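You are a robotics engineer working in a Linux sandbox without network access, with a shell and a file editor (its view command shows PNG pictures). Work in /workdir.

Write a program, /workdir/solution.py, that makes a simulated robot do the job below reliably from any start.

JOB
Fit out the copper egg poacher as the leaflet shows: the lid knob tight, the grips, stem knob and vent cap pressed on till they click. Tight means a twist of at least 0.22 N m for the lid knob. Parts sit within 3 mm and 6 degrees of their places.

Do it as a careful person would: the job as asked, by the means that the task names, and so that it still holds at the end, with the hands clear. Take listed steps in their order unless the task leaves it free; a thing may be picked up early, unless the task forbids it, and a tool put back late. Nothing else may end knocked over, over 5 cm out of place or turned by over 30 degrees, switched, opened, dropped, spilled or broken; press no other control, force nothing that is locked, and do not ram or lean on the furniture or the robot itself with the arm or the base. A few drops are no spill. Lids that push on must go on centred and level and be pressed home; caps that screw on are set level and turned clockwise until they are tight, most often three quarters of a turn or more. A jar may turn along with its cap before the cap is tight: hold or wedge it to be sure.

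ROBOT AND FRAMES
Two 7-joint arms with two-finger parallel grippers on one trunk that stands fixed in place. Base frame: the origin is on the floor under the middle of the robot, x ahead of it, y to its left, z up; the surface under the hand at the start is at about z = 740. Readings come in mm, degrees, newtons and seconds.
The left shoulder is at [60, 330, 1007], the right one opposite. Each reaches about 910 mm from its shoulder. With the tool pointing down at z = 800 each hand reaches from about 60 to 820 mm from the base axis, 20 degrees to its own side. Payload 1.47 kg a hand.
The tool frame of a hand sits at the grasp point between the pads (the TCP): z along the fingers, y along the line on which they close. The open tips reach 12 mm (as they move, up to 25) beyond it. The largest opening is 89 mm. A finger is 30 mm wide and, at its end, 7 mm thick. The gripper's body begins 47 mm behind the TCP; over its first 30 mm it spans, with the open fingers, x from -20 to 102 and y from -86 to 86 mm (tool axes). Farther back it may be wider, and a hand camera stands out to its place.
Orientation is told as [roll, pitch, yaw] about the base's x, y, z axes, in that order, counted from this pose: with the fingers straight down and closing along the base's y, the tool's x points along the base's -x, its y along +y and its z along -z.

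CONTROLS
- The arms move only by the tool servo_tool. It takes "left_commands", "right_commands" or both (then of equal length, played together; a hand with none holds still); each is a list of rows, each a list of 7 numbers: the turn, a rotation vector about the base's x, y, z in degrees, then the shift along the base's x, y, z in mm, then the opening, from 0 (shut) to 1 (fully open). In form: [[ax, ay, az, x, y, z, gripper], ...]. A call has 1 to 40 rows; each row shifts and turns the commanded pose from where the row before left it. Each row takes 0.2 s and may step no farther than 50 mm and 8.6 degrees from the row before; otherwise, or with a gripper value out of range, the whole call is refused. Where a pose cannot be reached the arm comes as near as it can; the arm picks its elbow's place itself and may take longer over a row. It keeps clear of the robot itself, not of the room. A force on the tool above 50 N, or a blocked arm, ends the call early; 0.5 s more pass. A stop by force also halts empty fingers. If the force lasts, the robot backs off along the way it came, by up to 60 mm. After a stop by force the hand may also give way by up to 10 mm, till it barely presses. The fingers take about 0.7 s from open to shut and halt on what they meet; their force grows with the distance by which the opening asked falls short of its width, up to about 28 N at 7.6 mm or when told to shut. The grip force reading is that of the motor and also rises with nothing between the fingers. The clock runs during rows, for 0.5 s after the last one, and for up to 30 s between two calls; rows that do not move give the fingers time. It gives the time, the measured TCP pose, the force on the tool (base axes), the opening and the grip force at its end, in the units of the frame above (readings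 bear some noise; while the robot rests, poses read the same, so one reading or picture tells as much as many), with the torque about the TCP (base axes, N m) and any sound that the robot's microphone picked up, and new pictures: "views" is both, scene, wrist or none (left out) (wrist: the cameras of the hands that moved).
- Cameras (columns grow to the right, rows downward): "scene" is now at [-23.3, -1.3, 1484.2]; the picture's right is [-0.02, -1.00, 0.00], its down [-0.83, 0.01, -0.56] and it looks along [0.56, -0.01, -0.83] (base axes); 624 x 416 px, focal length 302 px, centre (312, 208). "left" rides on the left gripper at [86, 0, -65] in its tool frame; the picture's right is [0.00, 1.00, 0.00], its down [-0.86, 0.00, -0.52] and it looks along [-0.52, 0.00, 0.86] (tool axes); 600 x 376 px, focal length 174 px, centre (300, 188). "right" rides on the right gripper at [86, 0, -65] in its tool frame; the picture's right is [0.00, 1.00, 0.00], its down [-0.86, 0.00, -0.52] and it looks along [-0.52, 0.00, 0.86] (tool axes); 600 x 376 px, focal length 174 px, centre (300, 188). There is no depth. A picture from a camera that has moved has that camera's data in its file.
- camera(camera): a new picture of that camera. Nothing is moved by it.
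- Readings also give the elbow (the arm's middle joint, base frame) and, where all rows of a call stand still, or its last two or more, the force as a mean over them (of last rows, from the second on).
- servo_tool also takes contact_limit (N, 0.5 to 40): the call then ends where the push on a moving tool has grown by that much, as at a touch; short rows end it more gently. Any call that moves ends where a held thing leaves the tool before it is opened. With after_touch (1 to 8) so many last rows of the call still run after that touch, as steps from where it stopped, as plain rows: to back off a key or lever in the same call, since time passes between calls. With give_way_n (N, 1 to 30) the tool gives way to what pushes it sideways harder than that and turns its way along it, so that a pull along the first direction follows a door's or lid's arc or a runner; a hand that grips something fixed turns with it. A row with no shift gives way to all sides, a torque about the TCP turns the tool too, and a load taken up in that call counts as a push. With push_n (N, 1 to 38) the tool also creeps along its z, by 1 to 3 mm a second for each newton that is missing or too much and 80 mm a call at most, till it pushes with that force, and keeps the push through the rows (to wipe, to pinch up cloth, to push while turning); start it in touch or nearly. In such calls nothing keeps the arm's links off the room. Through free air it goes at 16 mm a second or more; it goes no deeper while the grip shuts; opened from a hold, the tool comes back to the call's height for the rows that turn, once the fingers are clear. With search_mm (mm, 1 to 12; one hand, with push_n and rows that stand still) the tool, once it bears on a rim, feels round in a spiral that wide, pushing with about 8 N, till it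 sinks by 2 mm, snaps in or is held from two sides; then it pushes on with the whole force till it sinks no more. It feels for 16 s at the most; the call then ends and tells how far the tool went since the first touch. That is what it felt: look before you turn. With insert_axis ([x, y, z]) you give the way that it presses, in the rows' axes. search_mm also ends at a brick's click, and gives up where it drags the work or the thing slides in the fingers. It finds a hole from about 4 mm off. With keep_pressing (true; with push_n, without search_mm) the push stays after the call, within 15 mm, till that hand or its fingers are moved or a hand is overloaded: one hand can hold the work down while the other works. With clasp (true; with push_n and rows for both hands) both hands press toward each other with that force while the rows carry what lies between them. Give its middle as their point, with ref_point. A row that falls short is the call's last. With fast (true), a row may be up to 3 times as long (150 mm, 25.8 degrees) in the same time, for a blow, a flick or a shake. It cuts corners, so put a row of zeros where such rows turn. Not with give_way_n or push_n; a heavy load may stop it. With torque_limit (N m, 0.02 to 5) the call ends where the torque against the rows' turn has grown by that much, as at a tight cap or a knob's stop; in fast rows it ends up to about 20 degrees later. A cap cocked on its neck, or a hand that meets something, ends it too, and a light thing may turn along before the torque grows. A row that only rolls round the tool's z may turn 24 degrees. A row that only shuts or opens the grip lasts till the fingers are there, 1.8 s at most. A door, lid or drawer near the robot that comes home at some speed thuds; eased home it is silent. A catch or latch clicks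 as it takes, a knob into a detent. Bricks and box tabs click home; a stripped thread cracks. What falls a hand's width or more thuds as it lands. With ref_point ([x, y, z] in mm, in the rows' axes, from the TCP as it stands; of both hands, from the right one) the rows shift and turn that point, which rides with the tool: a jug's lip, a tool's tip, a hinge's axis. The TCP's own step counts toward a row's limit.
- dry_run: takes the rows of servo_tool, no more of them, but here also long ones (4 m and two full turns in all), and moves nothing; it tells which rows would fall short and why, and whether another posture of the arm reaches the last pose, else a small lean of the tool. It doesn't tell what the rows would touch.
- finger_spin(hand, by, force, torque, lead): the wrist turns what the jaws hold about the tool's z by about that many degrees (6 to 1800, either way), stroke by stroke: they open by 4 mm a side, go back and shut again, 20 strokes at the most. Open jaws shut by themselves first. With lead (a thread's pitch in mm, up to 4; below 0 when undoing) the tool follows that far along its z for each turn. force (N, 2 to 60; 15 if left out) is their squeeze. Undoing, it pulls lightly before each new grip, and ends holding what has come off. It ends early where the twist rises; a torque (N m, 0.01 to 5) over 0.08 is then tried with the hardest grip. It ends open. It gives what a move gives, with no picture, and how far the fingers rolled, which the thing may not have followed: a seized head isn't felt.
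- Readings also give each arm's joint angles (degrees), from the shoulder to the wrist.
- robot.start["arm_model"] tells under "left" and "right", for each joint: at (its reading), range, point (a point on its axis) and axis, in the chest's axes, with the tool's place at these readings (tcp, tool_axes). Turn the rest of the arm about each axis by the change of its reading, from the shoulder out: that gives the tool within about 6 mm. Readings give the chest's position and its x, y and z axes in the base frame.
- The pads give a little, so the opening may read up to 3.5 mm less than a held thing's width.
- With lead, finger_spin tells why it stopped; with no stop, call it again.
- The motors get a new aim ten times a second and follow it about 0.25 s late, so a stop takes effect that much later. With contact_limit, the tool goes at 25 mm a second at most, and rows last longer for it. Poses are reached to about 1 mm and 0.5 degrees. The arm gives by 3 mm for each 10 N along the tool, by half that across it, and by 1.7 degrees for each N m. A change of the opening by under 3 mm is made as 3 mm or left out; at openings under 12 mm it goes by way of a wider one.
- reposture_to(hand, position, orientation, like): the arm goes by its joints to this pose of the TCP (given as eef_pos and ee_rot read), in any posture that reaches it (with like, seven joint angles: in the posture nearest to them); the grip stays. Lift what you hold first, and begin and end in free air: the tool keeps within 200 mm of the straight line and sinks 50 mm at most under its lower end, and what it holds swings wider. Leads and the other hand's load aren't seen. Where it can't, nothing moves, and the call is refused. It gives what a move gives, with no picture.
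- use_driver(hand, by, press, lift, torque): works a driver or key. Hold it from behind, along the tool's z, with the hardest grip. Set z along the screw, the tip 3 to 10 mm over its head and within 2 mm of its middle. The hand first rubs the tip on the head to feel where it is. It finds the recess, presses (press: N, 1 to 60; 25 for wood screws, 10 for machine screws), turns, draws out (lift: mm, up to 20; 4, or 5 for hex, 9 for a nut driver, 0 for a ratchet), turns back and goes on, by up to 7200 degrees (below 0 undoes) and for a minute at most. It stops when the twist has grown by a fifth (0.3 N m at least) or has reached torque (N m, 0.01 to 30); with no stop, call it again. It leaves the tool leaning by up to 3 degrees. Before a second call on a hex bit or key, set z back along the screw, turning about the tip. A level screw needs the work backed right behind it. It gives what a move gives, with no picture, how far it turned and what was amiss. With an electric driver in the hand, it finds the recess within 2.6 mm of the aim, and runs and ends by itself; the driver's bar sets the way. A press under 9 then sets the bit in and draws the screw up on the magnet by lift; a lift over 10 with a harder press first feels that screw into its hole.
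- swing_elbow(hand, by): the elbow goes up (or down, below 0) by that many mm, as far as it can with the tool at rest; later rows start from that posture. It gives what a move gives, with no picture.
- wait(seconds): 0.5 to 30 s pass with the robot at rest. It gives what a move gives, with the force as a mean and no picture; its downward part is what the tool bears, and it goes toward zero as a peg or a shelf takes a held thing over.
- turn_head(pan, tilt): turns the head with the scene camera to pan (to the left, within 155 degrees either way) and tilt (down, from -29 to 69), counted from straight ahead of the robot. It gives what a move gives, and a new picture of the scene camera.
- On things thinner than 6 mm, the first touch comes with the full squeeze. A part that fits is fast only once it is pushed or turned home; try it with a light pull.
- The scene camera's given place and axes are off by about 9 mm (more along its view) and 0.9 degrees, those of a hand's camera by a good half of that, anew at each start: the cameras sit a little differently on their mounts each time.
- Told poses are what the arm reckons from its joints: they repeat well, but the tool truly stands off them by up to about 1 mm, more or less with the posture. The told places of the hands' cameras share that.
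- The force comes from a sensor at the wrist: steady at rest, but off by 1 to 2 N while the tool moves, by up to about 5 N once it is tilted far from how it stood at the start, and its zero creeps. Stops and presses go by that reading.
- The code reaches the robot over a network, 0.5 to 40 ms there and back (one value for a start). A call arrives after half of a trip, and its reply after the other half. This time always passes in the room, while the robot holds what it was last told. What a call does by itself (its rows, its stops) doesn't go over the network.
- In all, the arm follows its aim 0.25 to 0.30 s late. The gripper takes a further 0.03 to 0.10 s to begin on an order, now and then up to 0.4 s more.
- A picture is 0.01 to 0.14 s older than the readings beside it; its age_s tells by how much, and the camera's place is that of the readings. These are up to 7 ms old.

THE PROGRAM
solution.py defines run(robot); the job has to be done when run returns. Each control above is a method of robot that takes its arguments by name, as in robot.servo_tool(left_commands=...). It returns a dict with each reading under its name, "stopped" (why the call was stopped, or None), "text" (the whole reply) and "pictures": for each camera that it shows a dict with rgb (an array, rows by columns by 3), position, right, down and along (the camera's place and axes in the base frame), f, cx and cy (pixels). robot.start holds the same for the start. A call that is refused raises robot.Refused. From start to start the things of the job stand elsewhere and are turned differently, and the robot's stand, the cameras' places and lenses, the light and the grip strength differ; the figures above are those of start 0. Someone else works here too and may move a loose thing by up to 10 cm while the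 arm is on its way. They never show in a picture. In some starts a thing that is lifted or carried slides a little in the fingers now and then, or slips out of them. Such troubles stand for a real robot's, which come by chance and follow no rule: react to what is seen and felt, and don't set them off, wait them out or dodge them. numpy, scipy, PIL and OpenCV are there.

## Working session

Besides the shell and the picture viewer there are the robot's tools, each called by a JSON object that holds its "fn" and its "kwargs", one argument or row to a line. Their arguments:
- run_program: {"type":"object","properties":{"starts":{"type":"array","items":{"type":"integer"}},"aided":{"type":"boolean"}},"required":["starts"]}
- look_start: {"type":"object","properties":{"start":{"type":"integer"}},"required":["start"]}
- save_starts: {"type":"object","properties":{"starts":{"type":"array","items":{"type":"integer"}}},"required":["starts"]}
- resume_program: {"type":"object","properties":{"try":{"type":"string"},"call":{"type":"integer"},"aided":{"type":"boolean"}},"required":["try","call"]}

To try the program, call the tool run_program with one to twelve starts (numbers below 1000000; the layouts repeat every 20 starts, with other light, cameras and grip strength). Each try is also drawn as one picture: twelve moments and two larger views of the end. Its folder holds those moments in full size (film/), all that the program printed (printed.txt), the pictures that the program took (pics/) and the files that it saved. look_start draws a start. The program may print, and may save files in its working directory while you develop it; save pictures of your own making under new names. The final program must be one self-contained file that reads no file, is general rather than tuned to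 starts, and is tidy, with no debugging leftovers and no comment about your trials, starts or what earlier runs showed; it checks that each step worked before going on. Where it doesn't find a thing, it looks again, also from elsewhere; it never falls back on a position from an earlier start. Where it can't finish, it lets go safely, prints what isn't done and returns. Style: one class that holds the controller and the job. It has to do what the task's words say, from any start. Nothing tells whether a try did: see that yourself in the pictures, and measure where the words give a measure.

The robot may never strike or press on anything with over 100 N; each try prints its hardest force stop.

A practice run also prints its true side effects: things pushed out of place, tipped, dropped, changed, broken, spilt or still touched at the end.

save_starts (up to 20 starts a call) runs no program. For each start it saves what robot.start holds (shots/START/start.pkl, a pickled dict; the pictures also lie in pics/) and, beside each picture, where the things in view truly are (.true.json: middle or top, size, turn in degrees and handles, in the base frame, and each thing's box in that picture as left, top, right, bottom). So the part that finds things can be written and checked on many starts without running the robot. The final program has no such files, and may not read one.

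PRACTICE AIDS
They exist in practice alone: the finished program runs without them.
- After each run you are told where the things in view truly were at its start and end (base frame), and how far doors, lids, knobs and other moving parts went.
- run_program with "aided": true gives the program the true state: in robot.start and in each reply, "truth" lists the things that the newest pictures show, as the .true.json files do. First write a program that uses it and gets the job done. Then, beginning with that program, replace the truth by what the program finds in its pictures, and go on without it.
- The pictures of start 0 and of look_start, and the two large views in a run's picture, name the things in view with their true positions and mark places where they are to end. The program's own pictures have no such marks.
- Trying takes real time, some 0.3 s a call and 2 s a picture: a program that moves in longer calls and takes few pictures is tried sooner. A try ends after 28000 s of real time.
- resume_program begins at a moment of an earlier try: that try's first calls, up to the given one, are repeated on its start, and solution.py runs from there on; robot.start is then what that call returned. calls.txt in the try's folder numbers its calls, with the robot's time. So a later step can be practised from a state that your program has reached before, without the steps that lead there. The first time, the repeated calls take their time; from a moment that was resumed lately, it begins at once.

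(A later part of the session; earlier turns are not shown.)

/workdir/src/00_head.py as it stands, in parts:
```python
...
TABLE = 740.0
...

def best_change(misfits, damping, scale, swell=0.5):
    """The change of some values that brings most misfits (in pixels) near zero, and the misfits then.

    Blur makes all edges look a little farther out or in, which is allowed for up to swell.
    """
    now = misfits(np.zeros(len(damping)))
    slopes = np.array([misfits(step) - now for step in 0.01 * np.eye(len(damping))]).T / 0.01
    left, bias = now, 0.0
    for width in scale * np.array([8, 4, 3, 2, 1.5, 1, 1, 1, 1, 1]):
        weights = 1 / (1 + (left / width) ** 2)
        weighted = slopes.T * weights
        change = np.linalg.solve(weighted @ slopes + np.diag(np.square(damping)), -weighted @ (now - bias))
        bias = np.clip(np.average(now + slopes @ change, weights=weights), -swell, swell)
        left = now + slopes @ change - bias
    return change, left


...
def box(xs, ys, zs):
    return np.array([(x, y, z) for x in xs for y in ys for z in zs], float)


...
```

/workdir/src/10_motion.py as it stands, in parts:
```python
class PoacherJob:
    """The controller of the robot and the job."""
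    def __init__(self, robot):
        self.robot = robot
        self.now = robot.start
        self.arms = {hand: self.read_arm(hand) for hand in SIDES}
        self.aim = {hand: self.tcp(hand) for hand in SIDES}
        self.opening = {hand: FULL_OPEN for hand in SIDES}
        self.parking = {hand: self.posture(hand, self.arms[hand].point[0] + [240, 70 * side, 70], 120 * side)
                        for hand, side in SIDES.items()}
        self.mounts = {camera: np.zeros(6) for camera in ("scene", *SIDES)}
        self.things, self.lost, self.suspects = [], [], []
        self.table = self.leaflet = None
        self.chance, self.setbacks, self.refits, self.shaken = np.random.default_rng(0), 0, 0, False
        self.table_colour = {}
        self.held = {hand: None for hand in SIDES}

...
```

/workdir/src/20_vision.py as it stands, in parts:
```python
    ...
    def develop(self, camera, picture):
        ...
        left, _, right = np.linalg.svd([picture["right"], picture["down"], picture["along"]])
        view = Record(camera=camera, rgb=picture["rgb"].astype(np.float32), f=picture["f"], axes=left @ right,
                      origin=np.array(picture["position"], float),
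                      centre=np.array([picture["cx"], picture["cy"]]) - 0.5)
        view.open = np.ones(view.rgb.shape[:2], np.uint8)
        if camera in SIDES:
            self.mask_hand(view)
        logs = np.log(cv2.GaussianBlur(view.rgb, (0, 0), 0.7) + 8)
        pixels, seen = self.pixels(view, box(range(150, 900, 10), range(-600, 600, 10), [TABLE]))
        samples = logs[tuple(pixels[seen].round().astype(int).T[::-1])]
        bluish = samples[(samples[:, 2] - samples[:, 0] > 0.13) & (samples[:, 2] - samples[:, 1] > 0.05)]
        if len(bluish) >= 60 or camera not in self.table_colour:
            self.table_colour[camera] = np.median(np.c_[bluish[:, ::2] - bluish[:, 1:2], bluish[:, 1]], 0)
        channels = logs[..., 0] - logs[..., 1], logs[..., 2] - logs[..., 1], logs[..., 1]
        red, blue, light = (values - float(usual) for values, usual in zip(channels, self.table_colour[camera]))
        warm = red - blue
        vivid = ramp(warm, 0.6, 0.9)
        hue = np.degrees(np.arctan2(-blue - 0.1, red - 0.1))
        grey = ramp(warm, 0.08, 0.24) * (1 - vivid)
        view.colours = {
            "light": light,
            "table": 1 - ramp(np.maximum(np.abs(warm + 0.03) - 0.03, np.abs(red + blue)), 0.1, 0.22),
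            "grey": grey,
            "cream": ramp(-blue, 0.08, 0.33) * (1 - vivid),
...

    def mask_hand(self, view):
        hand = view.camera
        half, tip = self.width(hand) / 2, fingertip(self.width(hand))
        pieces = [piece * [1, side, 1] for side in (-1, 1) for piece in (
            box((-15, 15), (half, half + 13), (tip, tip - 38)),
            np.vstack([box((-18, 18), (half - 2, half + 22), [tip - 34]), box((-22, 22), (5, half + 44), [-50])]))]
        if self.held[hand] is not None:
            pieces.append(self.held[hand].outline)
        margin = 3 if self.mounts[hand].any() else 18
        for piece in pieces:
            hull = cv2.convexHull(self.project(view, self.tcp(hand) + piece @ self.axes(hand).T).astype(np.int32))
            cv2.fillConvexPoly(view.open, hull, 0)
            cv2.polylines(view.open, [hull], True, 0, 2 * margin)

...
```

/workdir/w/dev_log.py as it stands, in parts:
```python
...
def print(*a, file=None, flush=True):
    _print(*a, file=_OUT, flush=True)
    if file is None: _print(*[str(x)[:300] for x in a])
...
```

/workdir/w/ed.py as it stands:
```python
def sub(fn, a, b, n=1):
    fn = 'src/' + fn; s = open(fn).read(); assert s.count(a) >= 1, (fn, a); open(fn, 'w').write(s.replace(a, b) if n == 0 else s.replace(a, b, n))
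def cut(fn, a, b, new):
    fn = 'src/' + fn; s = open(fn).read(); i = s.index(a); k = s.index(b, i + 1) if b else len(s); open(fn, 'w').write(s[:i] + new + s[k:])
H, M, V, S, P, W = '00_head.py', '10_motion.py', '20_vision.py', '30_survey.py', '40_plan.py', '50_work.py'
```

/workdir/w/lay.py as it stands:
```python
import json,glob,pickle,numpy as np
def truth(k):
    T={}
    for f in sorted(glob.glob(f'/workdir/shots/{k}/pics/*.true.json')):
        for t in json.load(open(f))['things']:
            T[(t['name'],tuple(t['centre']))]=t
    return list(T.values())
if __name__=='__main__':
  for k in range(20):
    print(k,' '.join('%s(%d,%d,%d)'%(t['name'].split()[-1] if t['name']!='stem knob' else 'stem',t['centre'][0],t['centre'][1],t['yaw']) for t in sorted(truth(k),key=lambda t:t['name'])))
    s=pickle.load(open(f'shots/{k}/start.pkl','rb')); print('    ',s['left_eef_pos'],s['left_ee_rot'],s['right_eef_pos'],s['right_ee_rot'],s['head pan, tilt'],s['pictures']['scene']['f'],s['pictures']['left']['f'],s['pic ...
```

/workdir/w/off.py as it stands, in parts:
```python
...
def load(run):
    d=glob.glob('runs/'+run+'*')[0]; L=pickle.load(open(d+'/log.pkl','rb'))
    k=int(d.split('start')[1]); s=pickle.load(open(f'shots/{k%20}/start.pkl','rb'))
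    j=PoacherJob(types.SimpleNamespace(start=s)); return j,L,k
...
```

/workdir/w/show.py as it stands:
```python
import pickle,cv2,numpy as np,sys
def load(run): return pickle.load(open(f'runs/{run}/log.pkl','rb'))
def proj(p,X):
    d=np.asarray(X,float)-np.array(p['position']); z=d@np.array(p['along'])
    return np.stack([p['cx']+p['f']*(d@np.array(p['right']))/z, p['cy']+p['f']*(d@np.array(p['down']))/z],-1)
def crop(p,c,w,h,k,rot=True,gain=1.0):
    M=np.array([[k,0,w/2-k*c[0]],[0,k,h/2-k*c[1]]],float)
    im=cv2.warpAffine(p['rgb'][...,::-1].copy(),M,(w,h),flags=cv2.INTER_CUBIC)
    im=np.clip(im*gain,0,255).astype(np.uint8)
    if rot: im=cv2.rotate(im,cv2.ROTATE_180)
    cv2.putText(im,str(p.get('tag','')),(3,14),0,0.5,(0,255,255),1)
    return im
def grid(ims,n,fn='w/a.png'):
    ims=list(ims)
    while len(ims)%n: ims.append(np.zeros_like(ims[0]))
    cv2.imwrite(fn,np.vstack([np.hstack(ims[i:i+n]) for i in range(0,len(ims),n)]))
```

```bash
cd /workdir; cat > w/cast.py <<'E'
import json
exec(open('w/off.py').read())
def pic(f):
    m=json.load(open(f[:-4]+'.json')); m['rgb']=cv2.imread(f)[...,::-1]; return m
s0=pickle.load(open('shots/0/start.pkl','rb'))
def samples_of(f,cam):
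    j=PoacherJob(types.SimpleNamespace(start=s0)); p=pic(f)
    left,_,right=np.linalg.svd([p['right'],p['down'],p['along']])
    view=Record(camera=cam,rgb=p['rgb'].astype(np.float32),f=p['f'],axes=left@right,origin=np.array(p['position'],float),centre=np.array([p['cx'],p['cy']])-.5)
    view.open=np.ones(view.rgb.shape[:2],np.uint8)
    logs=np.log(cv2.GaussianBlur(view.rgb,(0,0),0.7)+8)
    pixels,seen=j.pixels(view,box(range(150,900,10),range(-600,600,10),[TABLE]))
    S=logs[tuple(pixels[seen].round().astype(int).T[::-1])]
    return np.c_[S[:,::2]-S[:,1:2],S[:,1]]
def old(S):
    b=S[(S[:,1]-S[:,0]>0.13)&(S[:,1]>0.05)]
    return (np.median(b,0) if len(b) else np.full(3,np.nan)),len(b)
E
cat > w/c1.py <<'E'
exec(open('w/cast.py').read())
rows=[]
seen=set()
for d in sorted(glob.glob('runs/*'))+sorted(glob.glob('shots/*')):
    k=int(d.split('start')[1]) if 'start' in d else int(d.split('/')[1]) if d.split('/')[1].isdigit() else None
    if k is None or k in seen or not os.path.exists(d+'/pics/000_left.png'): continue
    seen.add(k)
    for cam in ('scene','left','right'):
        S=samples_of(d+f'/pics/000_{cam}.png',cam)
        o,n=old(S)
        T=S[S[:,2]>3.7][::5]
        D=(np.linalg.norm(T[:,None,:2]-T[:,:2],axis=2)<0.05).sum(1)
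        m=T[D.argmax()]; c=S[np.linalg.norm(S[:,:2]-m[:2],axis=1)<0.1]
        rows.append((k,cam,*o,n,*np.median(c,0),len(c),len(S)))
pickle.dump(rows,open('w/cast.pkl','wb'))
print(len(seen))
A=np.array([r[2:] for r in rows])
print('mode pct'); print(np.percentile(A[:,4:7],[0,1,5,50,95,99,100],axis=0))
print('b-r pct',np.percentile(A[:,5]-A[:,4],[0,1,2,5,50,95,99,100]))
for r in sorted(rows,key=lambda r:r[7]-r[6])[:25]: print(r[0],r[1],np.round(r[2:],2))
print()
for r in rows:
    if not np.abs(np.array(r[2:4])-r[6:8]).max()<0.04: print(r[0],r[1],np.round(r[2:],2))
E
python3 w/c1.py
```

```text
218
mode pct
[[-0.32 -0.05  4.16]
 [-0.23  0.06  4.33]
 [-0.19  0.08  4.44]
 [-0.13  0.14  4.65]
 [-0.08  0.21  4.86]
 [-0.03  0.23  4.94]
 [ 0.03  0.34  5.01]]
b-r pct [-0.07  0.11  0.13  0.17  0.27  0.39  0.46  0.55]
229 scene [  -0.12    0.09    4.61 3588.      0.02   -0.05    4.21 4788.   8999.  ]
1054 scene [  -0.1     0.11    4.67 3667.      0.03   -0.03    4.31 4398.   9000.  ]
1014 scene [  -0.13    0.1     4.71 3666.      0.01   -0.05    4.35 4613.   8999.  ]
214 scene [  -0.14    0.13    4.62 3797.     -0.     -0.01    4.3  4574.   9000.  ]
286 right [  -0.01    0.12    3.77    7.      0.03    0.07    4.58 3016.   5241.  ]
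1054 left [  -0.04    0.1     4.48  187.     -0.02    0.08    4.67 2977.   5746.  ]
215 scene [  -0.07    0.08    4.45 1062.     -0.05    0.06    4.72 5321.   9000.  ]
3 right [  -0.04    0.1     4.66  850.     -0.03    0.08    4.6  3736.   5740.  ]
216 right [  -0.06    0.1     4.53 1399.     -0.04    0.08    4.62 3470.   6600.  ]
269 scene [  -0.06    0.08    4.64 1674.     -0.05    0.07    4.64 3955.   9000.  ]
121 right [  -0.06    0.09    4.7  1557.     -0.05    0.08    4.78 3805.   6412.  ]
1068 right [  -0.06    0.09    4.29 1367.     -0.05    0.08    4.38 2552.   4412.  ]
221 left [  -0.06    0.09    4.66 2133.     -0.05    0.08    4.65 3898.   6617.  ]
250 scene [  -0.07    0.08    4.61 3226.     -0.06    0.07    4.63 5512.   9000.  ]
204 right [  -0.07    0.1     4.34 1940.     -0.05    0.08    4.44 3434.   6266.  ]
264 left [  -0.11    0.06    4.87 1445.     -0.09    0.04    4.93 4549.   7104.  ]
110 scene [  -0.07    0.08    4.69 3968.     -0.06    0.08    4.72 5882.   9000.  ]
1012 right [  -0.07    0.08    4.59 2052.     -0.07    0.07    4.6  2891.   5109.  ]
284 left [  -0.05    0.11    4.67 2494.     -0.04    0.1     4.65 3524.   6257.  ]
138 scene [  -0.07    0.09    4.62 4250.     -0.07    0.08    4.63 5685.   9000.  ]
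12 left [  -0.08    0.08    4.5  3619.     -0.07    0.08    4.48 4781.   7698.  ]
287 scene [  -0.09    0.07    4.72 4034.     -0.08    0.07    4.71 5200.   9000.  ]
1060 left [  -0.1     0.06    4.9  3871.     -0.09    0.06    4.9  5105.   8260.  ]
121 scene [  -0.07    0.1     4.58 3633.     -0.06    0.09    4.57 4686.   9000.  ]
228 left [  -0.09    0.07    4.62 4418.     -0.09    0.07    4.62 5237.   8018.  ]

214 scene [  -0.14    0.13    4.62 3797.     -0.     -0.01    4.3  4574.   9000.  ]
229 scene [  -0.12    0.09    4.61 3588.      0.02   -0.05    4.21 4788.   8999.  ]
286 right [  -0.01    0.12    3.77    7.      0.03    0.07    4.58 3016.   5241.  ]
1014 scene [  -0.13    0.1     4.71 3666.      0.01   -0.05    4.35 4613.   8999.  ]
1054 scene [  -0.1     0.11    4.67 3667.      0.03   -0.03    4.31 4398.   9000.  ]
```

```bash
cd /workdir; cat > w/c2.py <<'E'
exec(open('w/cast.py').read())
def tint(S):
    some=S[S[:,2]>np.percentile(S[:,2],75)-0.7][::5,:2]
    alike=np.linalg.norm(some[:,None]-some,axis=2)<0.05
    common=alike[alike.sum(1)>0.4*alike.sum(1).max()]
    cand=(common@some)/common.sum(1)[:,None]
    c=cand[(cand[:,1]-cand[:,0]).argmax()]
    return np.median(some[np.linalg.norm(some-c,axis=1)<0.1],0), alike.sum(1).max(), len(some)
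def new(S,t):
    r,b=(S[:,:2]-t).T
    a=S[(r-b<0.14)&(b>-0.09)]
    return (np.median(a,0) if len(a) else np.full(3,np.nan)),len(a)
if __name__=='__main__':
  seen=set(); out=[]
  for d in sorted(glob.glob('runs/*'))[::-1]+sorted(glob.glob('shots/*')):
    k=int(d.split('start')[1]) if 'start' in d else int(d.split('/')[1]) if d.split('/')[1].isdigit() else None
    if k is None or k in seen or not os.path.exists(d+'/pics/000_left.png'): continue
    seen.add(k)
    for cam in ('scene','left','right'):
        F=sorted(glob.glob(d+f'/pics/*_{cam}.png'),key=lambda f:int(os.path.basename(f).split('_')[0]))
        for n,f in enumerate(F[:2]):
            S=samples_of(f,cam)
            if len(S)<100: continue
            t,top,tot=tint(S); o,no=old(S); w,nw=new(S,t)
            out.append((f,cam,n,*(t-o[:2]),*(w-o),no,nw,top/tot))
  A=np.array([r[2:] for r in out]); print(len(seen),len(A))
  print(np.nanpercentile(A[:,1:],[0,1,5,50,95,99,100],axis=0))
  for r in out:
    if not (np.abs(r[3:7]).max()<0.035 and abs(r[7])<0.08): print(r[0],np.round(r[3:],2))
E
python3 w/c2.py
```

```text
218 1071
[[  -0.03   -0.05   -0.03   -0.05   -0.06    0.   1561.      0.44]
 [  -0.01   -0.01   -0.01   -0.01   -0.01 1428.4  1789.8     0.47]
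 [  -0.     -0.     -0.     -0.     -0.01 2132.5  2282.5     0.54]
 [  -0.      0.     -0.      0.      0.   3889.   3910.      0.65]
 [   0.      0.      0.      0.      0.03 6127.5  5883.      0.71]
 [   0.01    0.01    0.01    0.01    0.11 6812.2  6100.3     0.75]
 [   0.04    0.03    0.04    0.03    0.81 8032.   6249.      0.81]]
runs/073_start286/pics/000_right.png [   0.04   -0.05    0.04   -0.05    0.81    7.   3003.      0.62]
runs/073_start286/pics/025_right.png [    nan     nan     nan     nan     nan    0.   2573.      0.66]
runs/066_start254/pics/000_left.png [  -0.01    0.01   -0.01    0.01    0.08 4520.   3241.      0.58]
runs/059_start216/pics/000_right.png [   0.02   -0.02    0.02   -0.01    0.1  1399.   3476.      0.6 ]
runs/059_start215/pics/000_scene.png [   0.02   -0.02    0.02   -0.02    0.27 1062.   5364.      0.62]
runs/059_start215/pics/004_scene.png [   0.02   -0.02    0.02   -0.02    0.12  993.   5661.      0.66]
runs/059_start213/pics/000_scene.png [  -0.01    0.01   -0.01    0.01    0.09 7593.   5206.      0.58]
runs/059_start1068/pics/000_right.png [   0.01   -0.01    0.01   -0.01    0.09 1367.   2554.      0.6 ]
runs/053_start209/pics/000_scene.png [  -0.01    0.01   -0.01    0.01    0.15 5995.   3962.      0.47]
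runs/053_start209/pics/000_left.png [  -0.01    0.01   -0.01    0.01    0.12 4146.   2920.      0.53]
runs/053_start204/pics/000_right.png [   0.01   -0.01    0.01   -0.01    0.1  1940.   3467.      0.58]
runs/040_start9/pics/000_scene.png [  -0.02    0.02   -0.02    0.01    0.2  6732.   4026.      0.46]
runs/040_start9/pics/004_scene.png [  -0.01    0.01   -0.01    0.01    0.11 7057.   4588.      0.53]
runs/040_start9/pics/000_left.png [  -0.01    0.01   -0.01    0.01    0.14 4787.   3302.      0.57]
runs/040_start9/pics/000_right.png [  -0.02    0.01   -0.02    0.01    0.11 4958.   2951.      0.52]
runs/040_start14/pics/000_scene.png [  -0.01    0.01   -0.01    0.01    0.13 5522.   3869.      0.46]
shots/1009/pics/000_left.png [  -0.01    0.01   -0.01    0.01    0.12 5030.   3638.      0.58]
shots/1054/pics/000_left.png [   0.02   -0.02    0.02   -0.02    0.19  187.   2973.      0.59]
shots/1067/pics/000_right.png [  -0.01    0.     -0.      0.      0.08 5245.   4129.      0.67]
shots/1074/pics/000_right.png [  -0.03    0.03   -0.03    0.03    0.13 6648.   3712.      0.52]
shots/1077/pics/000_right.png [  -0.01    0.01   -0.01    0.01    0.1  6815.   4453.      0.61]
```

```bash
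cd /workdir; python3 - <<'E'
exec(open('w/ed.py').read())
cut(V, '        pixels, seen = self.pixels(view, box(range(150', '        warm = red - blue', '''        logs[..., ::2] -= logs[..., 1:2]
        logs = logs[..., [0, 2, 1]]
        red, blue, light = np.moveaxis(logs - self.colour_of_table(view, logs), -1, 0)
''')
sub(V, '''        logs[..., ::2] -= logs[..., 1:2]
        logs = logs[..., [0, 2, 1]]
        red, blue, light = np.moveaxis(logs - self.colour_of_table(view, logs), -1, 0)
''', '''        tones = np.dstack([logs[..., ::2] - logs[..., 1:2], logs[..., 1]])
        red, blue, light = np.moveaxis(tones - self.tone_of_table(view, tones), -1, 0).copy()
''')
sub(V, '''    def mask_hand(self, view):''', '''    def tone_of_table(self, view, tones):
        """How red, blue and light the table is in a picture, or else in the camera's last one that showed it."""
        pixels, seen = self.pixels(view, box(range(150, 900, 10), range(-600, 600, 10), [TABLE]))
        samples = tones[tuple(pixels[seen].round().astype(int).T[::-1])]
        if view.camera not in self.table_tint:
            self.table_tint[view.camera] = bluest_common_tint(samples)
        red, blue = (samples[:, :2] - self.table_tint[view.camera]).T
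        alike = samples[(red - blue < 0.14) & (blue > -0.09)]
        if len(alike) >= 60:
            self.table_tone[view.camera] = np.median(alike, 0)
        return self.table_tone[view.camera]

    def mask_hand(self, view):''')
sub(M, "        self.table_colour = {}\n", "        self.table_tint, self.table_tone = {}, {}\n")
sub(H, '''def best_change(''', '''def bluest_common_tint(tones):
    """Of the tints (red, blue) that many of these tones (red, blue, light) share, the bluest; dark ones don't count."""
    tints = tones[tones[:, 2] > np.percentile(tones[:, 2], 75) - 0.7][::5, :2]
    shared = (np.linalg.norm(tints[:, None] - tints, axis=2) < 0.05).sum(1)
    bluest = max(tints[shared > 0.4 * shared.max()], key=lambda tint: tint[1] - tint[0])
    return np.median(tints[np.linalg.norm(tints - bluest, axis=1) < 0.1], 0)


def best_change(''')
E
sed -n 1,58p src/20_vision.py; awk 'length>120' src/*.py; grep -n table_colour src/*.py w/dev_*.py
python3 - <<'E'
s=open('w/c2.py').read()
s=s.replace("t,top,tot=tint(S);","t,top,tot=bluest_common_tint(S),1,1;").replace("and abs(r[7])<0.08","and abs(r[7])<0.25")
exec(s)
E
```

```text
    # ------------------------------------------------------------------ pictures

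    def snap(self, camera):
        return self.develop(camera, self.robot.camera(camera=camera)["pictures"][camera])

    def develop(self, camera, picture):
        """A picture with its camera, its colours against the table's, and the part that the hand hides."""
        left, _, right = np.linalg.svd([picture["right"], picture["down"], picture["along"]])
        view = Record(camera=camera, rgb=picture["rgb"].astype(np.float32), f=picture["f"], axes=left @ right,
                      origin=np.array(picture["position"], float),
                      centre=np.array([picture["cx"], picture["cy"]]) - 0.5)
        view.open = np.ones(view.rgb.shape[:2], np.uint8)
        if camera in SIDES:
            self.mask_hand(view)
        logs = np.log(cv2.GaussianBlur(view.rgb, (0, 0), 0.7) + 8)
        tones = np.dstack([logs[..., ::2] - logs[..., 1:2], logs[..., 1]])
        red, blue, light = np.moveaxis(tones - self.tone_of_table(view, tones), -1, 0).copy()
        warm = red - blue
        vivid = ramp(warm, 0.6, 0.9)
        hue = np.degrees(np.arctan2(-blue - 0.1, red - 0.1))
        grey = ramp(warm, 0.08, 0.24) * (1 - vivid)
        view.colours = {
            "light": light,
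            "table": 1 - ramp(np.maximum(np.abs(warm + 0.03) - 0.03, np.abs(red + blue)), 0.1, 0.22),
            "grey": grey,
            "cream": ramp(-blue, 0.08, 0.33) * (1 - vivid),
            "black": np.maximum(0.5 * grey, ramp(light, -0.4, -1.1)) * ramp(warm, 0.7, 0.45),
            "steel": 1 - vivid,
            "white": ramp(warm, 0.08, 0.24) * ramp(light, 0.0, 0.35),
            "blue": ramp(-warm, 0.15, 0.5),
            "red": vivid * ramp(hue, 30, 18),
            "copper": vivid * ramp(hue, 15, 27) * ramp(hue, 66, 56),
            "yellow": vivid * ramp(hue, 52, 64),
        }
        return view

    def tone_of_table(self, view, tones):
        """How red, blue and light the table is in a picture, or else in the camera's last one that showed it."""
        pixels, seen = self.pixels(view, box(range(150, 900, 10), range(-600, 600, 10), [TABLE]))
        samples = tones[tuple(pixels[seen].round().astype(int).T[::-1])]
        if view.camera not in self.table_tint:
            self.table_tint[view.camera] = bluest_common_tint(samples)
        red, blue = (samples[:, :2] - self.table_tint[view.camera]).T
        alike = samples[(red - blue < 0.14) & (blue > -0.09)]
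        if len(alike) >= 60:
            self.table_tone[view.camera] = np.median(alike, 0)
        return self.table_tone[view.camera]

    def mask_hand(self, view):
        hand = view.camera
        half, tip = self.width(hand) / 2, fingertip(self.width(hand))
        pieces = [piece * [1, side, 1] for side in (-1, 1) for piece in (
            box((-15, 15), (half, half + 13), (tip, tip - 38)),
            np.vstack([box((-18, 18), (half - 2, half + 22), [tip - 34]), box((-22, 22), (5, half + 44), [-50])]))]
        if self.held[hand] is not None:
            pieces.append(self.held[hand].outline)
        margin = 3 if self.mounts[hand].any() else 18
        for piece in pieces:
218 1071
[[  -0.03   -0.05   -0.03   -0.05   -0.06    0.   1560.      1.  ]
 [  -0.01   -0.01   -0.01   -0.01   -0.01 1428.4  1789.8     1.  ]
 [  -0.     -0.     -0.     -0.     -0.01 2132.5  2281.5     1.  ]
 [  -0.      0.     -0.      0.      0.   3889.   3909.      1.  ]
 [   0.      0.      0.      0.      0.03 6127.5  5881.5     1.  ]
 [   0.01    0.01    0.01    0.01    0.11 6812.2  6099.7     1.  ]
 [   0.04    0.03    0.04    0.03    0.81 8032.   6247.      1.  ]]
runs/073_start286/pics/000_right.png [   0.04   -0.05    0.04   -0.05    0.81    7.   3003.      1.  ]
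runs/073_start286/pics/025_right.png [  nan   nan   nan   nan   nan    0. 2573.    1.]
runs/059_start215/pics/000_scene.png [   0.02   -0.02    0.02   -0.02    0.27 1062.   5358.      1.  ]
```

{"fn": "save_starts", "kwargs": {
  "starts": [2000,2001,2002,2003,2004,2005,2006,2007,2008,2009,2010,2011,2012,2013,2014,2015,2016,2017,2018,2019]
}}

```text
shots/2000: start.pkl, pics/000_scene.true.json, pics/000_right.true.json, pics/000_left.true.json
shots/2001: start.pkl, pics/000_scene.true.json, pics/000_right.true.json, pics/000_left.true.json
shots/2002: start.pkl, pics/000_scene.true.json, pics/000_right.true.json, pics/000_left.true.json
shots/2003: start.pkl, pics/000_scene.true.json, pics/000_right.true.json, pics/000_left.true.json
shots/2004: start.pkl, pics/000_scene.true.json, pics/000_right.true.json, pics/000_left.true.json
shots/2005: start.pkl, pics/000_scene.true.json, pics/000_right.true.json, pics/000_left.true.json
shots/2006: start.pkl, pics/000_scene.true.json, pics/000_right.true.json, pics/000_left.true.json
shots/2007: start.pkl, pics/000_scene.true.json, pics/000_right.true.json, pics/000_left.true.json
shots/2008: start.pkl, pics/000_scene.true.json, pics/000_right.true.json, pics/000_left.true.json
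shots/2009: start.pkl, pics/000_scene.true.json, pics/000_right.true.json, pics/000_left.true.json
shots/2010: start.pkl, pics/000_scene.true.json, pics/000_right.true.json, pics/000_left.true.json
shots/2011: start.pkl, pics/000_scene.true.json, pics/000_right.true.json, pics/000_left.true.json
shots/2012: start.pkl, pics/000_scene.true.json, pics/000_right.true.json, pics/000_left.true.json
shots/2013: start.pkl, pics/000_scene.true.json, pics/000_right.true.json, pics/000_left.true.json
shots/2014: start.pkl, pics/000_scene.true.json, pics/000_right.true.json, pics/000_left.true.json
shots/2015: start.pkl, pics/000_scene.true.json, pics/000_right.true.json, pics/000_left.true.json
shots/2016: start.pkl, pics/000_scene.true.json, pics/000_right.true.json, pics/000_left.true.json
shots/2017: start.pkl, pics/000_scene.true.json, pics/000_right.true.json, pics/000_left.true.json
shots/2018: start.pkl, pics/000_scene.true.json, pics/000_right.true.json, pics/000_left.true.json
shots/2019: start.pkl, pics/000_scene.true.json, pics/000_right.true.json, pics/000_left.true.json
```

{"fn": "save_starts", "kwargs": {
  "starts": [2020,2021,2022,2023,2024,2025,2026,2027,2028,2029,2030,2031,2032,2033,2034,2035,2036,2037,2038,2039]
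}}

```text
shots/2020: start.pkl, pics/000_scene.true.json, pics/000_right.true.json, pics/000_left.true.json
shots/2021: start.pkl, pics/000_scene.true.json, pics/000_right.true.json, pics/000_left.true.json
shots/2022: start.pkl, pics/000_scene.true.json, pics/000_right.true.json, pics/000_left.true.json
shots/2023: start.pkl, pics/000_scene.true.json, pics/000_right.true.json, pics/000_left.true.json
shots/2024: start.pkl, pics/000_scene.true.json, pics/000_right.true.json, pics/000_left.true.json
shots/2025: start.pkl, pics/000_scene.true.json, pics/000_right.true.json, pics/000_left.true.json
shots/2026: start.pkl, pics/000_scene.true.json, pics/000_right.true.json, pics/000_left.true.json
shots/2027: start.pkl, pics/000_scene.true.json, pics/000_right.true.json, pics/000_left.true.json
shots/2028: start.pkl, pics/000_scene.true.json, pics/000_right.true.json, pics/000_left.true.json
shots/2029: start.pkl, pics/000_scene.true.json, pics/000_right.true.json, pics/000_left.true.json
shots/2030: start.pkl, pics/000_scene.true.json, pics/000_right.true.json, pics/000_left.true.json
shots/2031: start.pkl, pics/000_scene.true.json, pics/000_right.true.json, pics/000_left.true.json
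shots/2032: start.pkl, pics/000_scene.true.json, pics/000_right.true.json, pics/000_left.true.json
shots/2033: start.pkl, pics/000_scene.true.json, pics/000_right.true.json, pics/000_left.true.json
shots/2034: start.pkl, pics/000_scene.true.json, pics/000_right.true.json, pics/000_left.true.json
shots/2035: start.pkl, pics/000_scene.true.json, pics/000_right.true.json, pics/000_left.true.json
shots/2036: start.pkl, pics/000_scene.true.json, pics/000_right.true.json, pics/000_left.true.json
shots/2037: start.pkl, pics/000_scene.true.json, pics/000_right.true.json, pics/000_left.true.json
shots/2038: start.pkl, pics/000_scene.true.json, pics/000_right.true.json, pics/000_left.true.json
shots/2039: start.pkl, pics/000_scene.true.json, pics/000_right.true.json, pics/000_left.true.json
```

{"fn": "save_starts", "kwargs": {
  "starts": [2040,2041,2042,2043,2044,2045,2046,2047,2048,2049,2050,2051,2052,2053,2054,2055,2056,2057,2058,2059]
}}

```text
shots/2040: start.pkl, pics/000_scene.true.json, pics/000_right.true.json, pics/000_left.true.json
shots/2041: start.pkl, pics/000_scene.true.json, pics/000_right.true.json, pics/000_left.true.json
shots/2042: start.pkl, pics/000_scene.true.json, pics/000_right.true.json, pics/000_left.true.json
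shots/2043: start.pkl, pics/000_scene.true.json, pics/000_right.true.json, pics/000_left.true.json
shots/2044: start.pkl, pics/000_scene.true.json, pics/000_right.true.json, pics/000_left.true.json
shots/2045: start.pkl, pics/000_scene.true.json, pics/000_right.true.json, pics/000_left.true.json
shots/2046: start.pkl, pics/000_scene.true.json, pics/000_right.true.json, pics/000_left.true.json
shots/2047: start.pkl, pics/000_scene.true.json, pics/000_right.true.json, pics/000_left.true.json
shots/2048: start.pkl, pics/000_scene.true.json, pics/000_right.true.json, pics/000_left.true.json
shots/2049: start.pkl, pics/000_scene.true.json, pics/000_right.true.json, pics/000_left.true.json
shots/2050: start.pkl, pics/000_scene.true.json, pics/000_right.true.json, pics/000_left.true.json
shots/2051: start.pkl, pics/000_scene.true.json, pics/000_right.true.json, pics/000_left.true.json
shots/2052: start.pkl, pics/000_scene.true.json, pics/000_right.true.json, pics/000_left.true.json
shots/2053: start.pkl, pics/000_scene.true.json, pics/000_right.true.json, pics/000_left.true.json
shots/2054: start.pkl, pics/000_scene.true.json, pics/000_right.true.json, pics/000_left.true.json
shots/2055: start.pkl, pics/000_scene.true.json, pics/000_right.true.json, pics/000_left.true.json
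shots/2056: start.pkl, pics/000_scene.true.json, pics/000_right.true.json, pics/000_left.true.json
shots/2057: start.pkl, pics/000_scene.true.json, pics/000_right.true.json, pics/000_left.true.json
shots/2058: start.pkl, pics/000_scene.true.json, pics/000_right.true.json, pics/000_left.true.json
shots/2059: start.pkl, pics/000_scene.true.json, pics/000_right.true.json, pics/000_left.true.json
```

{"fn": "save_starts", "kwargs": {
  "starts": [2060,2061,2062,2063,2064,2065,2066,2067,2068,2069,2070,2071,2072,2073,2074,2075,2076,2077,2078,2079]
}}

```text
shots/2060: start.pkl, pics/000_scene.true.json, pics/000_right.true.json, pics/000_left.true.json
shots/2061: start.pkl, pics/000_scene.true.json, pics/000_right.true.json, pics/000_left.true.json
shots/2062: start.pkl, pics/000_scene.true.json, pics/000_right.true.json, pics/000_left.true.json
shots/2063: start.pkl, pics/000_scene.true.json, pics/000_right.true.json, pics/000_left.true.json
shots/2064: start.pkl, pics/000_scene.true.json, pics/000_right.true.json, pics/000_left.true.json
shots/2065: start.pkl, pics/000_scene.true.json, pics/000_right.true.json, pics/000_left.true.json
shots/2066: start.pkl, pics/000_scene.true.json, pics/000_right.true.json, pics/000_left.true.json
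shots/2067: start.pkl, pics/000_scene.true.json, pics/000_right.true.json, pics/000_left.true.json
shots/2068: start.pkl, pics/000_scene.true.json, pics/000_right.true.json, pics/000_left.true.json
shots/2069: start.pkl, pics/000_scene.true.json, pics/000_right.true.json, pics/000_left.true.json
shots/2070: start.pkl, pics/000_scene.true.json, pics/000_right.true.json, pics/000_left.true.json
shots/2071: start.pkl, pics/000_scene.true.json, pics/000_right.true.json, pics/000_left.true.json
shots/2072: start.pkl, pics/000_scene.true.json, pics/000_right.true.json, pics/000_left.true.json
shots/2073: start.pkl, pics/000_scene.true.json, pics/000_right.true.json, pics/000_left.true.json
shots/2074: start.pkl, pics/000_scene.true.json, pics/000_right.true.json, pics/000_left.true.json
shots/2075: start.pkl, pics/000_scene.true.json, pics/000_right.true.json, pics/000_left.true.json
shots/2076: start.pkl, pics/000_scene.true.json, pics/000_right.true.json, pics/000_left.true.json
shots/2077: start.pkl, pics/000_scene.true.json, pics/000_right.true.json, pics/000_left.true.json
shots/2078: start.pkl, pics/000_scene.true.json, pics/000_right.true.json, pics/000_left.true.json
shots/2079: start.pkl, pics/000_scene.true.json, pics/000_right.true.json, pics/000_left.true.json
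```

{"fn": "save_starts", "kwargs": {
  "starts": [2080,2081,2082,2083,2084,2085,2086,2087,2088,2089,2090,2091,2092,2093,2094,2095,2096,2097,2098,2099]
}}

```text
shots/2080: start.pkl, pics/000_scene.true.json, pics/000_right.true.json, pics/000_left.true.json
shots/2081: start.pkl, pics/000_scene.true.json, pics/000_right.true.json, pics/000_left.true.json
shots/2082: start.pkl, pics/000_scene.true.json, pics/000_right.true.json, pics/000_left.true.json
shots/2083: start.pkl, pics/000_scene.true.json, pics/000_right.true.json, pics/000_left.true.json
shots/2084: start.pkl, pics/000_scene.true.json, pics/000_right.true.json, pics/000_left.true.json
shots/2085: start.pkl, pics/000_scene.true.json, pics/000_right.true.json, pics/000_left.true.json
shots/2086: start.pkl, pics/000_scene.true.json, pics/000_right.true.json, pics/000_left.true.json
shots/2087: start.pkl, pics/000_scene.true.json, pics/000_right.true.json, pics/000_left.true.json
shots/2088: start.pkl, pics/000_scene.true.json, pics/000_right.true.json, pics/000_left.true.json
shots/2089: start.pkl, pics/000_scene.true.json, pics/000_right.true.json, pics/000_left.true.json
shots/2090: start.pkl, pics/000_scene.true.json, pics/000_right.true.json, pics/000_left.true.json
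shots/2091: start.pkl, pics/000_scene.true.json, pics/000_right.true.json, pics/000_left.true.json
shots/2092: start.pkl, pics/000_scene.true.json, pics/000_right.true.json, pics/000_left.true.json
shots/2093: start.pkl, pics/000_scene.true.json, pics/000_right.true.json, pics/000_left.true.json
shots/2094: start.pkl, pics/000_scene.true.json, pics/000_right.true.json, pics/000_left.true.json
shots/2095: start.pkl, pics/000_scene.true.json, pics/000_right.true.json, pics/000_left.true.json
shots/2096: start.pkl, pics/000_scene.true.json, pics/000_right.true.json, pics/000_left.true.json
shots/2097: start.pkl, pics/000_scene.true.json, pics/000_right.true.json, pics/000_left.true.json
shots/2098: start.pkl, pics/000_scene.true.json, pics/000_right.true.json, pics/000_left.true.json
shots/2099: start.pkl, pics/000_scene.true.json, pics/000_right.true.json, pics/000_left.true.json
```

```bash
cd /workdir; cat > w/c3.py <<'E'
exec(open('w/cast.py').read())
tried=set(int(d.split('start')[1]) for d in glob.glob('runs/0[5-9]*') if not d.startswith('runs/071'))
rows=[]; seen=set()
for d in sorted(glob.glob('runs/*'))+sorted(glob.glob('shots/*')):
    k=int(d.split('start')[1]) if 'start' in d else int(d.split('/')[1]) if d.split('/')[1].isdigit() else None
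    if k is None or k in seen or not os.path.exists(d+'/pics/000_left.png'): continue
    seen.add(k)
    for cam in ('scene','left','right'):
        f=d+f'/pics/000_{cam}.png'; S=samples_of(f,cam); t=bluest_common_tint(S)
        r,b=(S[:,:2]-t).T; a=np.median(S[(r-b<0.14)&(b>-0.09)],0)
        im=cv2.imread(f).astype(np.float32); g=im[...,1]; L=np.log(cv2.GaussianBlur(im,(0,0),2)+8)
        m=(np.abs(L[...,2]-L[...,1]-t[0])<.04)&(np.abs(L[...,0]-L[...,1]-t[1])<.04); m=cv2.erode(m.astype(np.uint8),np.ones((9,9)))>0
        noise=(g-cv2.GaussianBlur(g,(0,0),1.5))[m].std()
        e1=np.hypot(*np.gradient(g)); e2=np.hypot(*np.gradient(cv2.GaussianBlur(g,(0,0),2)))
        sharp=np.percentile(e1,99.5)/np.percentile(e2,99.5)
        rows.append((k,cam,a[1]-a[0],a[0]+a[1],a[2],noise/np.exp(a[2])*100,sharp,(im.max(2)>252).mean()*100))
names=['b-r','r+b','light','noise','sharp','clip']
for group in (('scene',),('left','right')):
    R=[r for r in rows if r[1] in group]; A=np.array([r[2:] for r in R]); T=np.array([r[0] in tried for r in R])
    print(group,len(R),T.sum())
    for i,n in enumerate(names):
        o=np.argsort(A[:,i])
        f=lambda ks:' '.join(f"{R[k][0]}{R[k][1][0]}{'*' if T[k] else ''}:{A[k,i]:.2f}" for k in ks)
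        print(' ',n,'LOW',f(o[:5]),'| med %.2f | HIGH'%np.median(A[:,i]),f(o[-5:]))
E
python3 w/c3.py
```

```text
('scene',) 318 89
  b-r LOW 215s*:0.11 269s*:0.12 250s*:0.14 110s:0.14 2097s:0.14 | med 0.28 | HIGH 213s*:0.46 211s*:0.46 277s:0.49 1028s:0.55 216s*:0.55
  r+b LOW 216s*:-0.10 277s:-0.08 274s:-0.06 2016s:-0.05 1078s:-0.05 | med 0.01 | HIGH 1020s:0.06 2081s:0.07 2028s:0.07 1051s:0.07 1028s:0.13
  light LOW 14s:4.15 2032s:4.20 1071s:4.28 225s*:4.30 1007s:4.32 | med 4.60 | HIGH 1022s:4.88 2036s:4.89 256s*:4.90 293s*:4.90 1002s:4.93
  noise LOW 2084s:0.84 1036s:0.93 236s*:0.94 276s:0.95 1045s:0.97 | med 2.21 | HIGH 2074s:4.52 1054s:4.53 2094s:4.74 249s*:5.03 269s*:5.30
  sharp LOW 273s:2.45 1001s:2.47 242s*:2.48 1051s:2.49 276s:2.49 | med 3.13 | HIGH 2026s:3.97 2085s:3.98 15s:3.99 256s*:4.01 2075s:4.06
  clip LOW 2032s:0.00 248s*:0.00 239s*:0.00 252s*:0.00 10s:0.00 | med 2.60 | HIGH 2093s:10.44 2088s:10.71 1s:11.13 131s*:12.29 293s*:14.14
('left', 'right') 636 178
  b-r LOW 2065r:-0.00 286r*:0.04 1054l:0.09 2097r:0.10 2004r:0.10 | med 0.27 | HIGH 9r:0.42 1077r:0.48 2073r:0.48 1028l:0.49 1074r:0.51
  r+b LOW 2070l:-0.07 2019l:-0.06 1072r:-0.06 1005r:-0.05 264l*:-0.05 | med 0.01 | HIGH 1028r:0.08 283l*:0.08 2065r:0.09 286r*:0.11 2073r:0.11
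  light LOW 282r:4.23 2073r:4.24 203r*:4.35 231r*:4.36 105r:4.36 | med 4.67 | HIGH 1005l:4.98 239l*:4.99 1002l:4.99 110l:5.01 2042l:5.02
  noise LOW 1022l:0.65 1004r:0.66 2024l:0.66 238l*:0.68 2012l:0.70 | med 1.34 | HIGH 1042r:3.54 2096r:3.60 1038r:3.63 208r*:3.88 2011r:3.94
  sharp LOW 0r:1.86 282r:1.86 289r*:1.89 202r*:1.91 2066r:1.92 | med 2.77 | HIGH 232l*:4.04 264l*:4.04 2054l:4.06 2048l:4.09 2020l:4.16
  clip LOW 2092l:0.00 2091l:0.00 2073r:0.00 2069r:0.00 2070l:0.00 | med 0.21 | HIGH 239l*:3.83 1002l:4.14 250r*:4.62 2042l:4.74 110l:7.53
```

```bash
cd /workdir; cat src/[0-9]*.py > solution.py; python3 -m py_compile solution.py && echo ok; awk 'length>120' solution.py | wc -l; cp solution.py final_074.py; rm -rf src_bak_074; cp -r src src_bak_074
```

```text
ok
0
```

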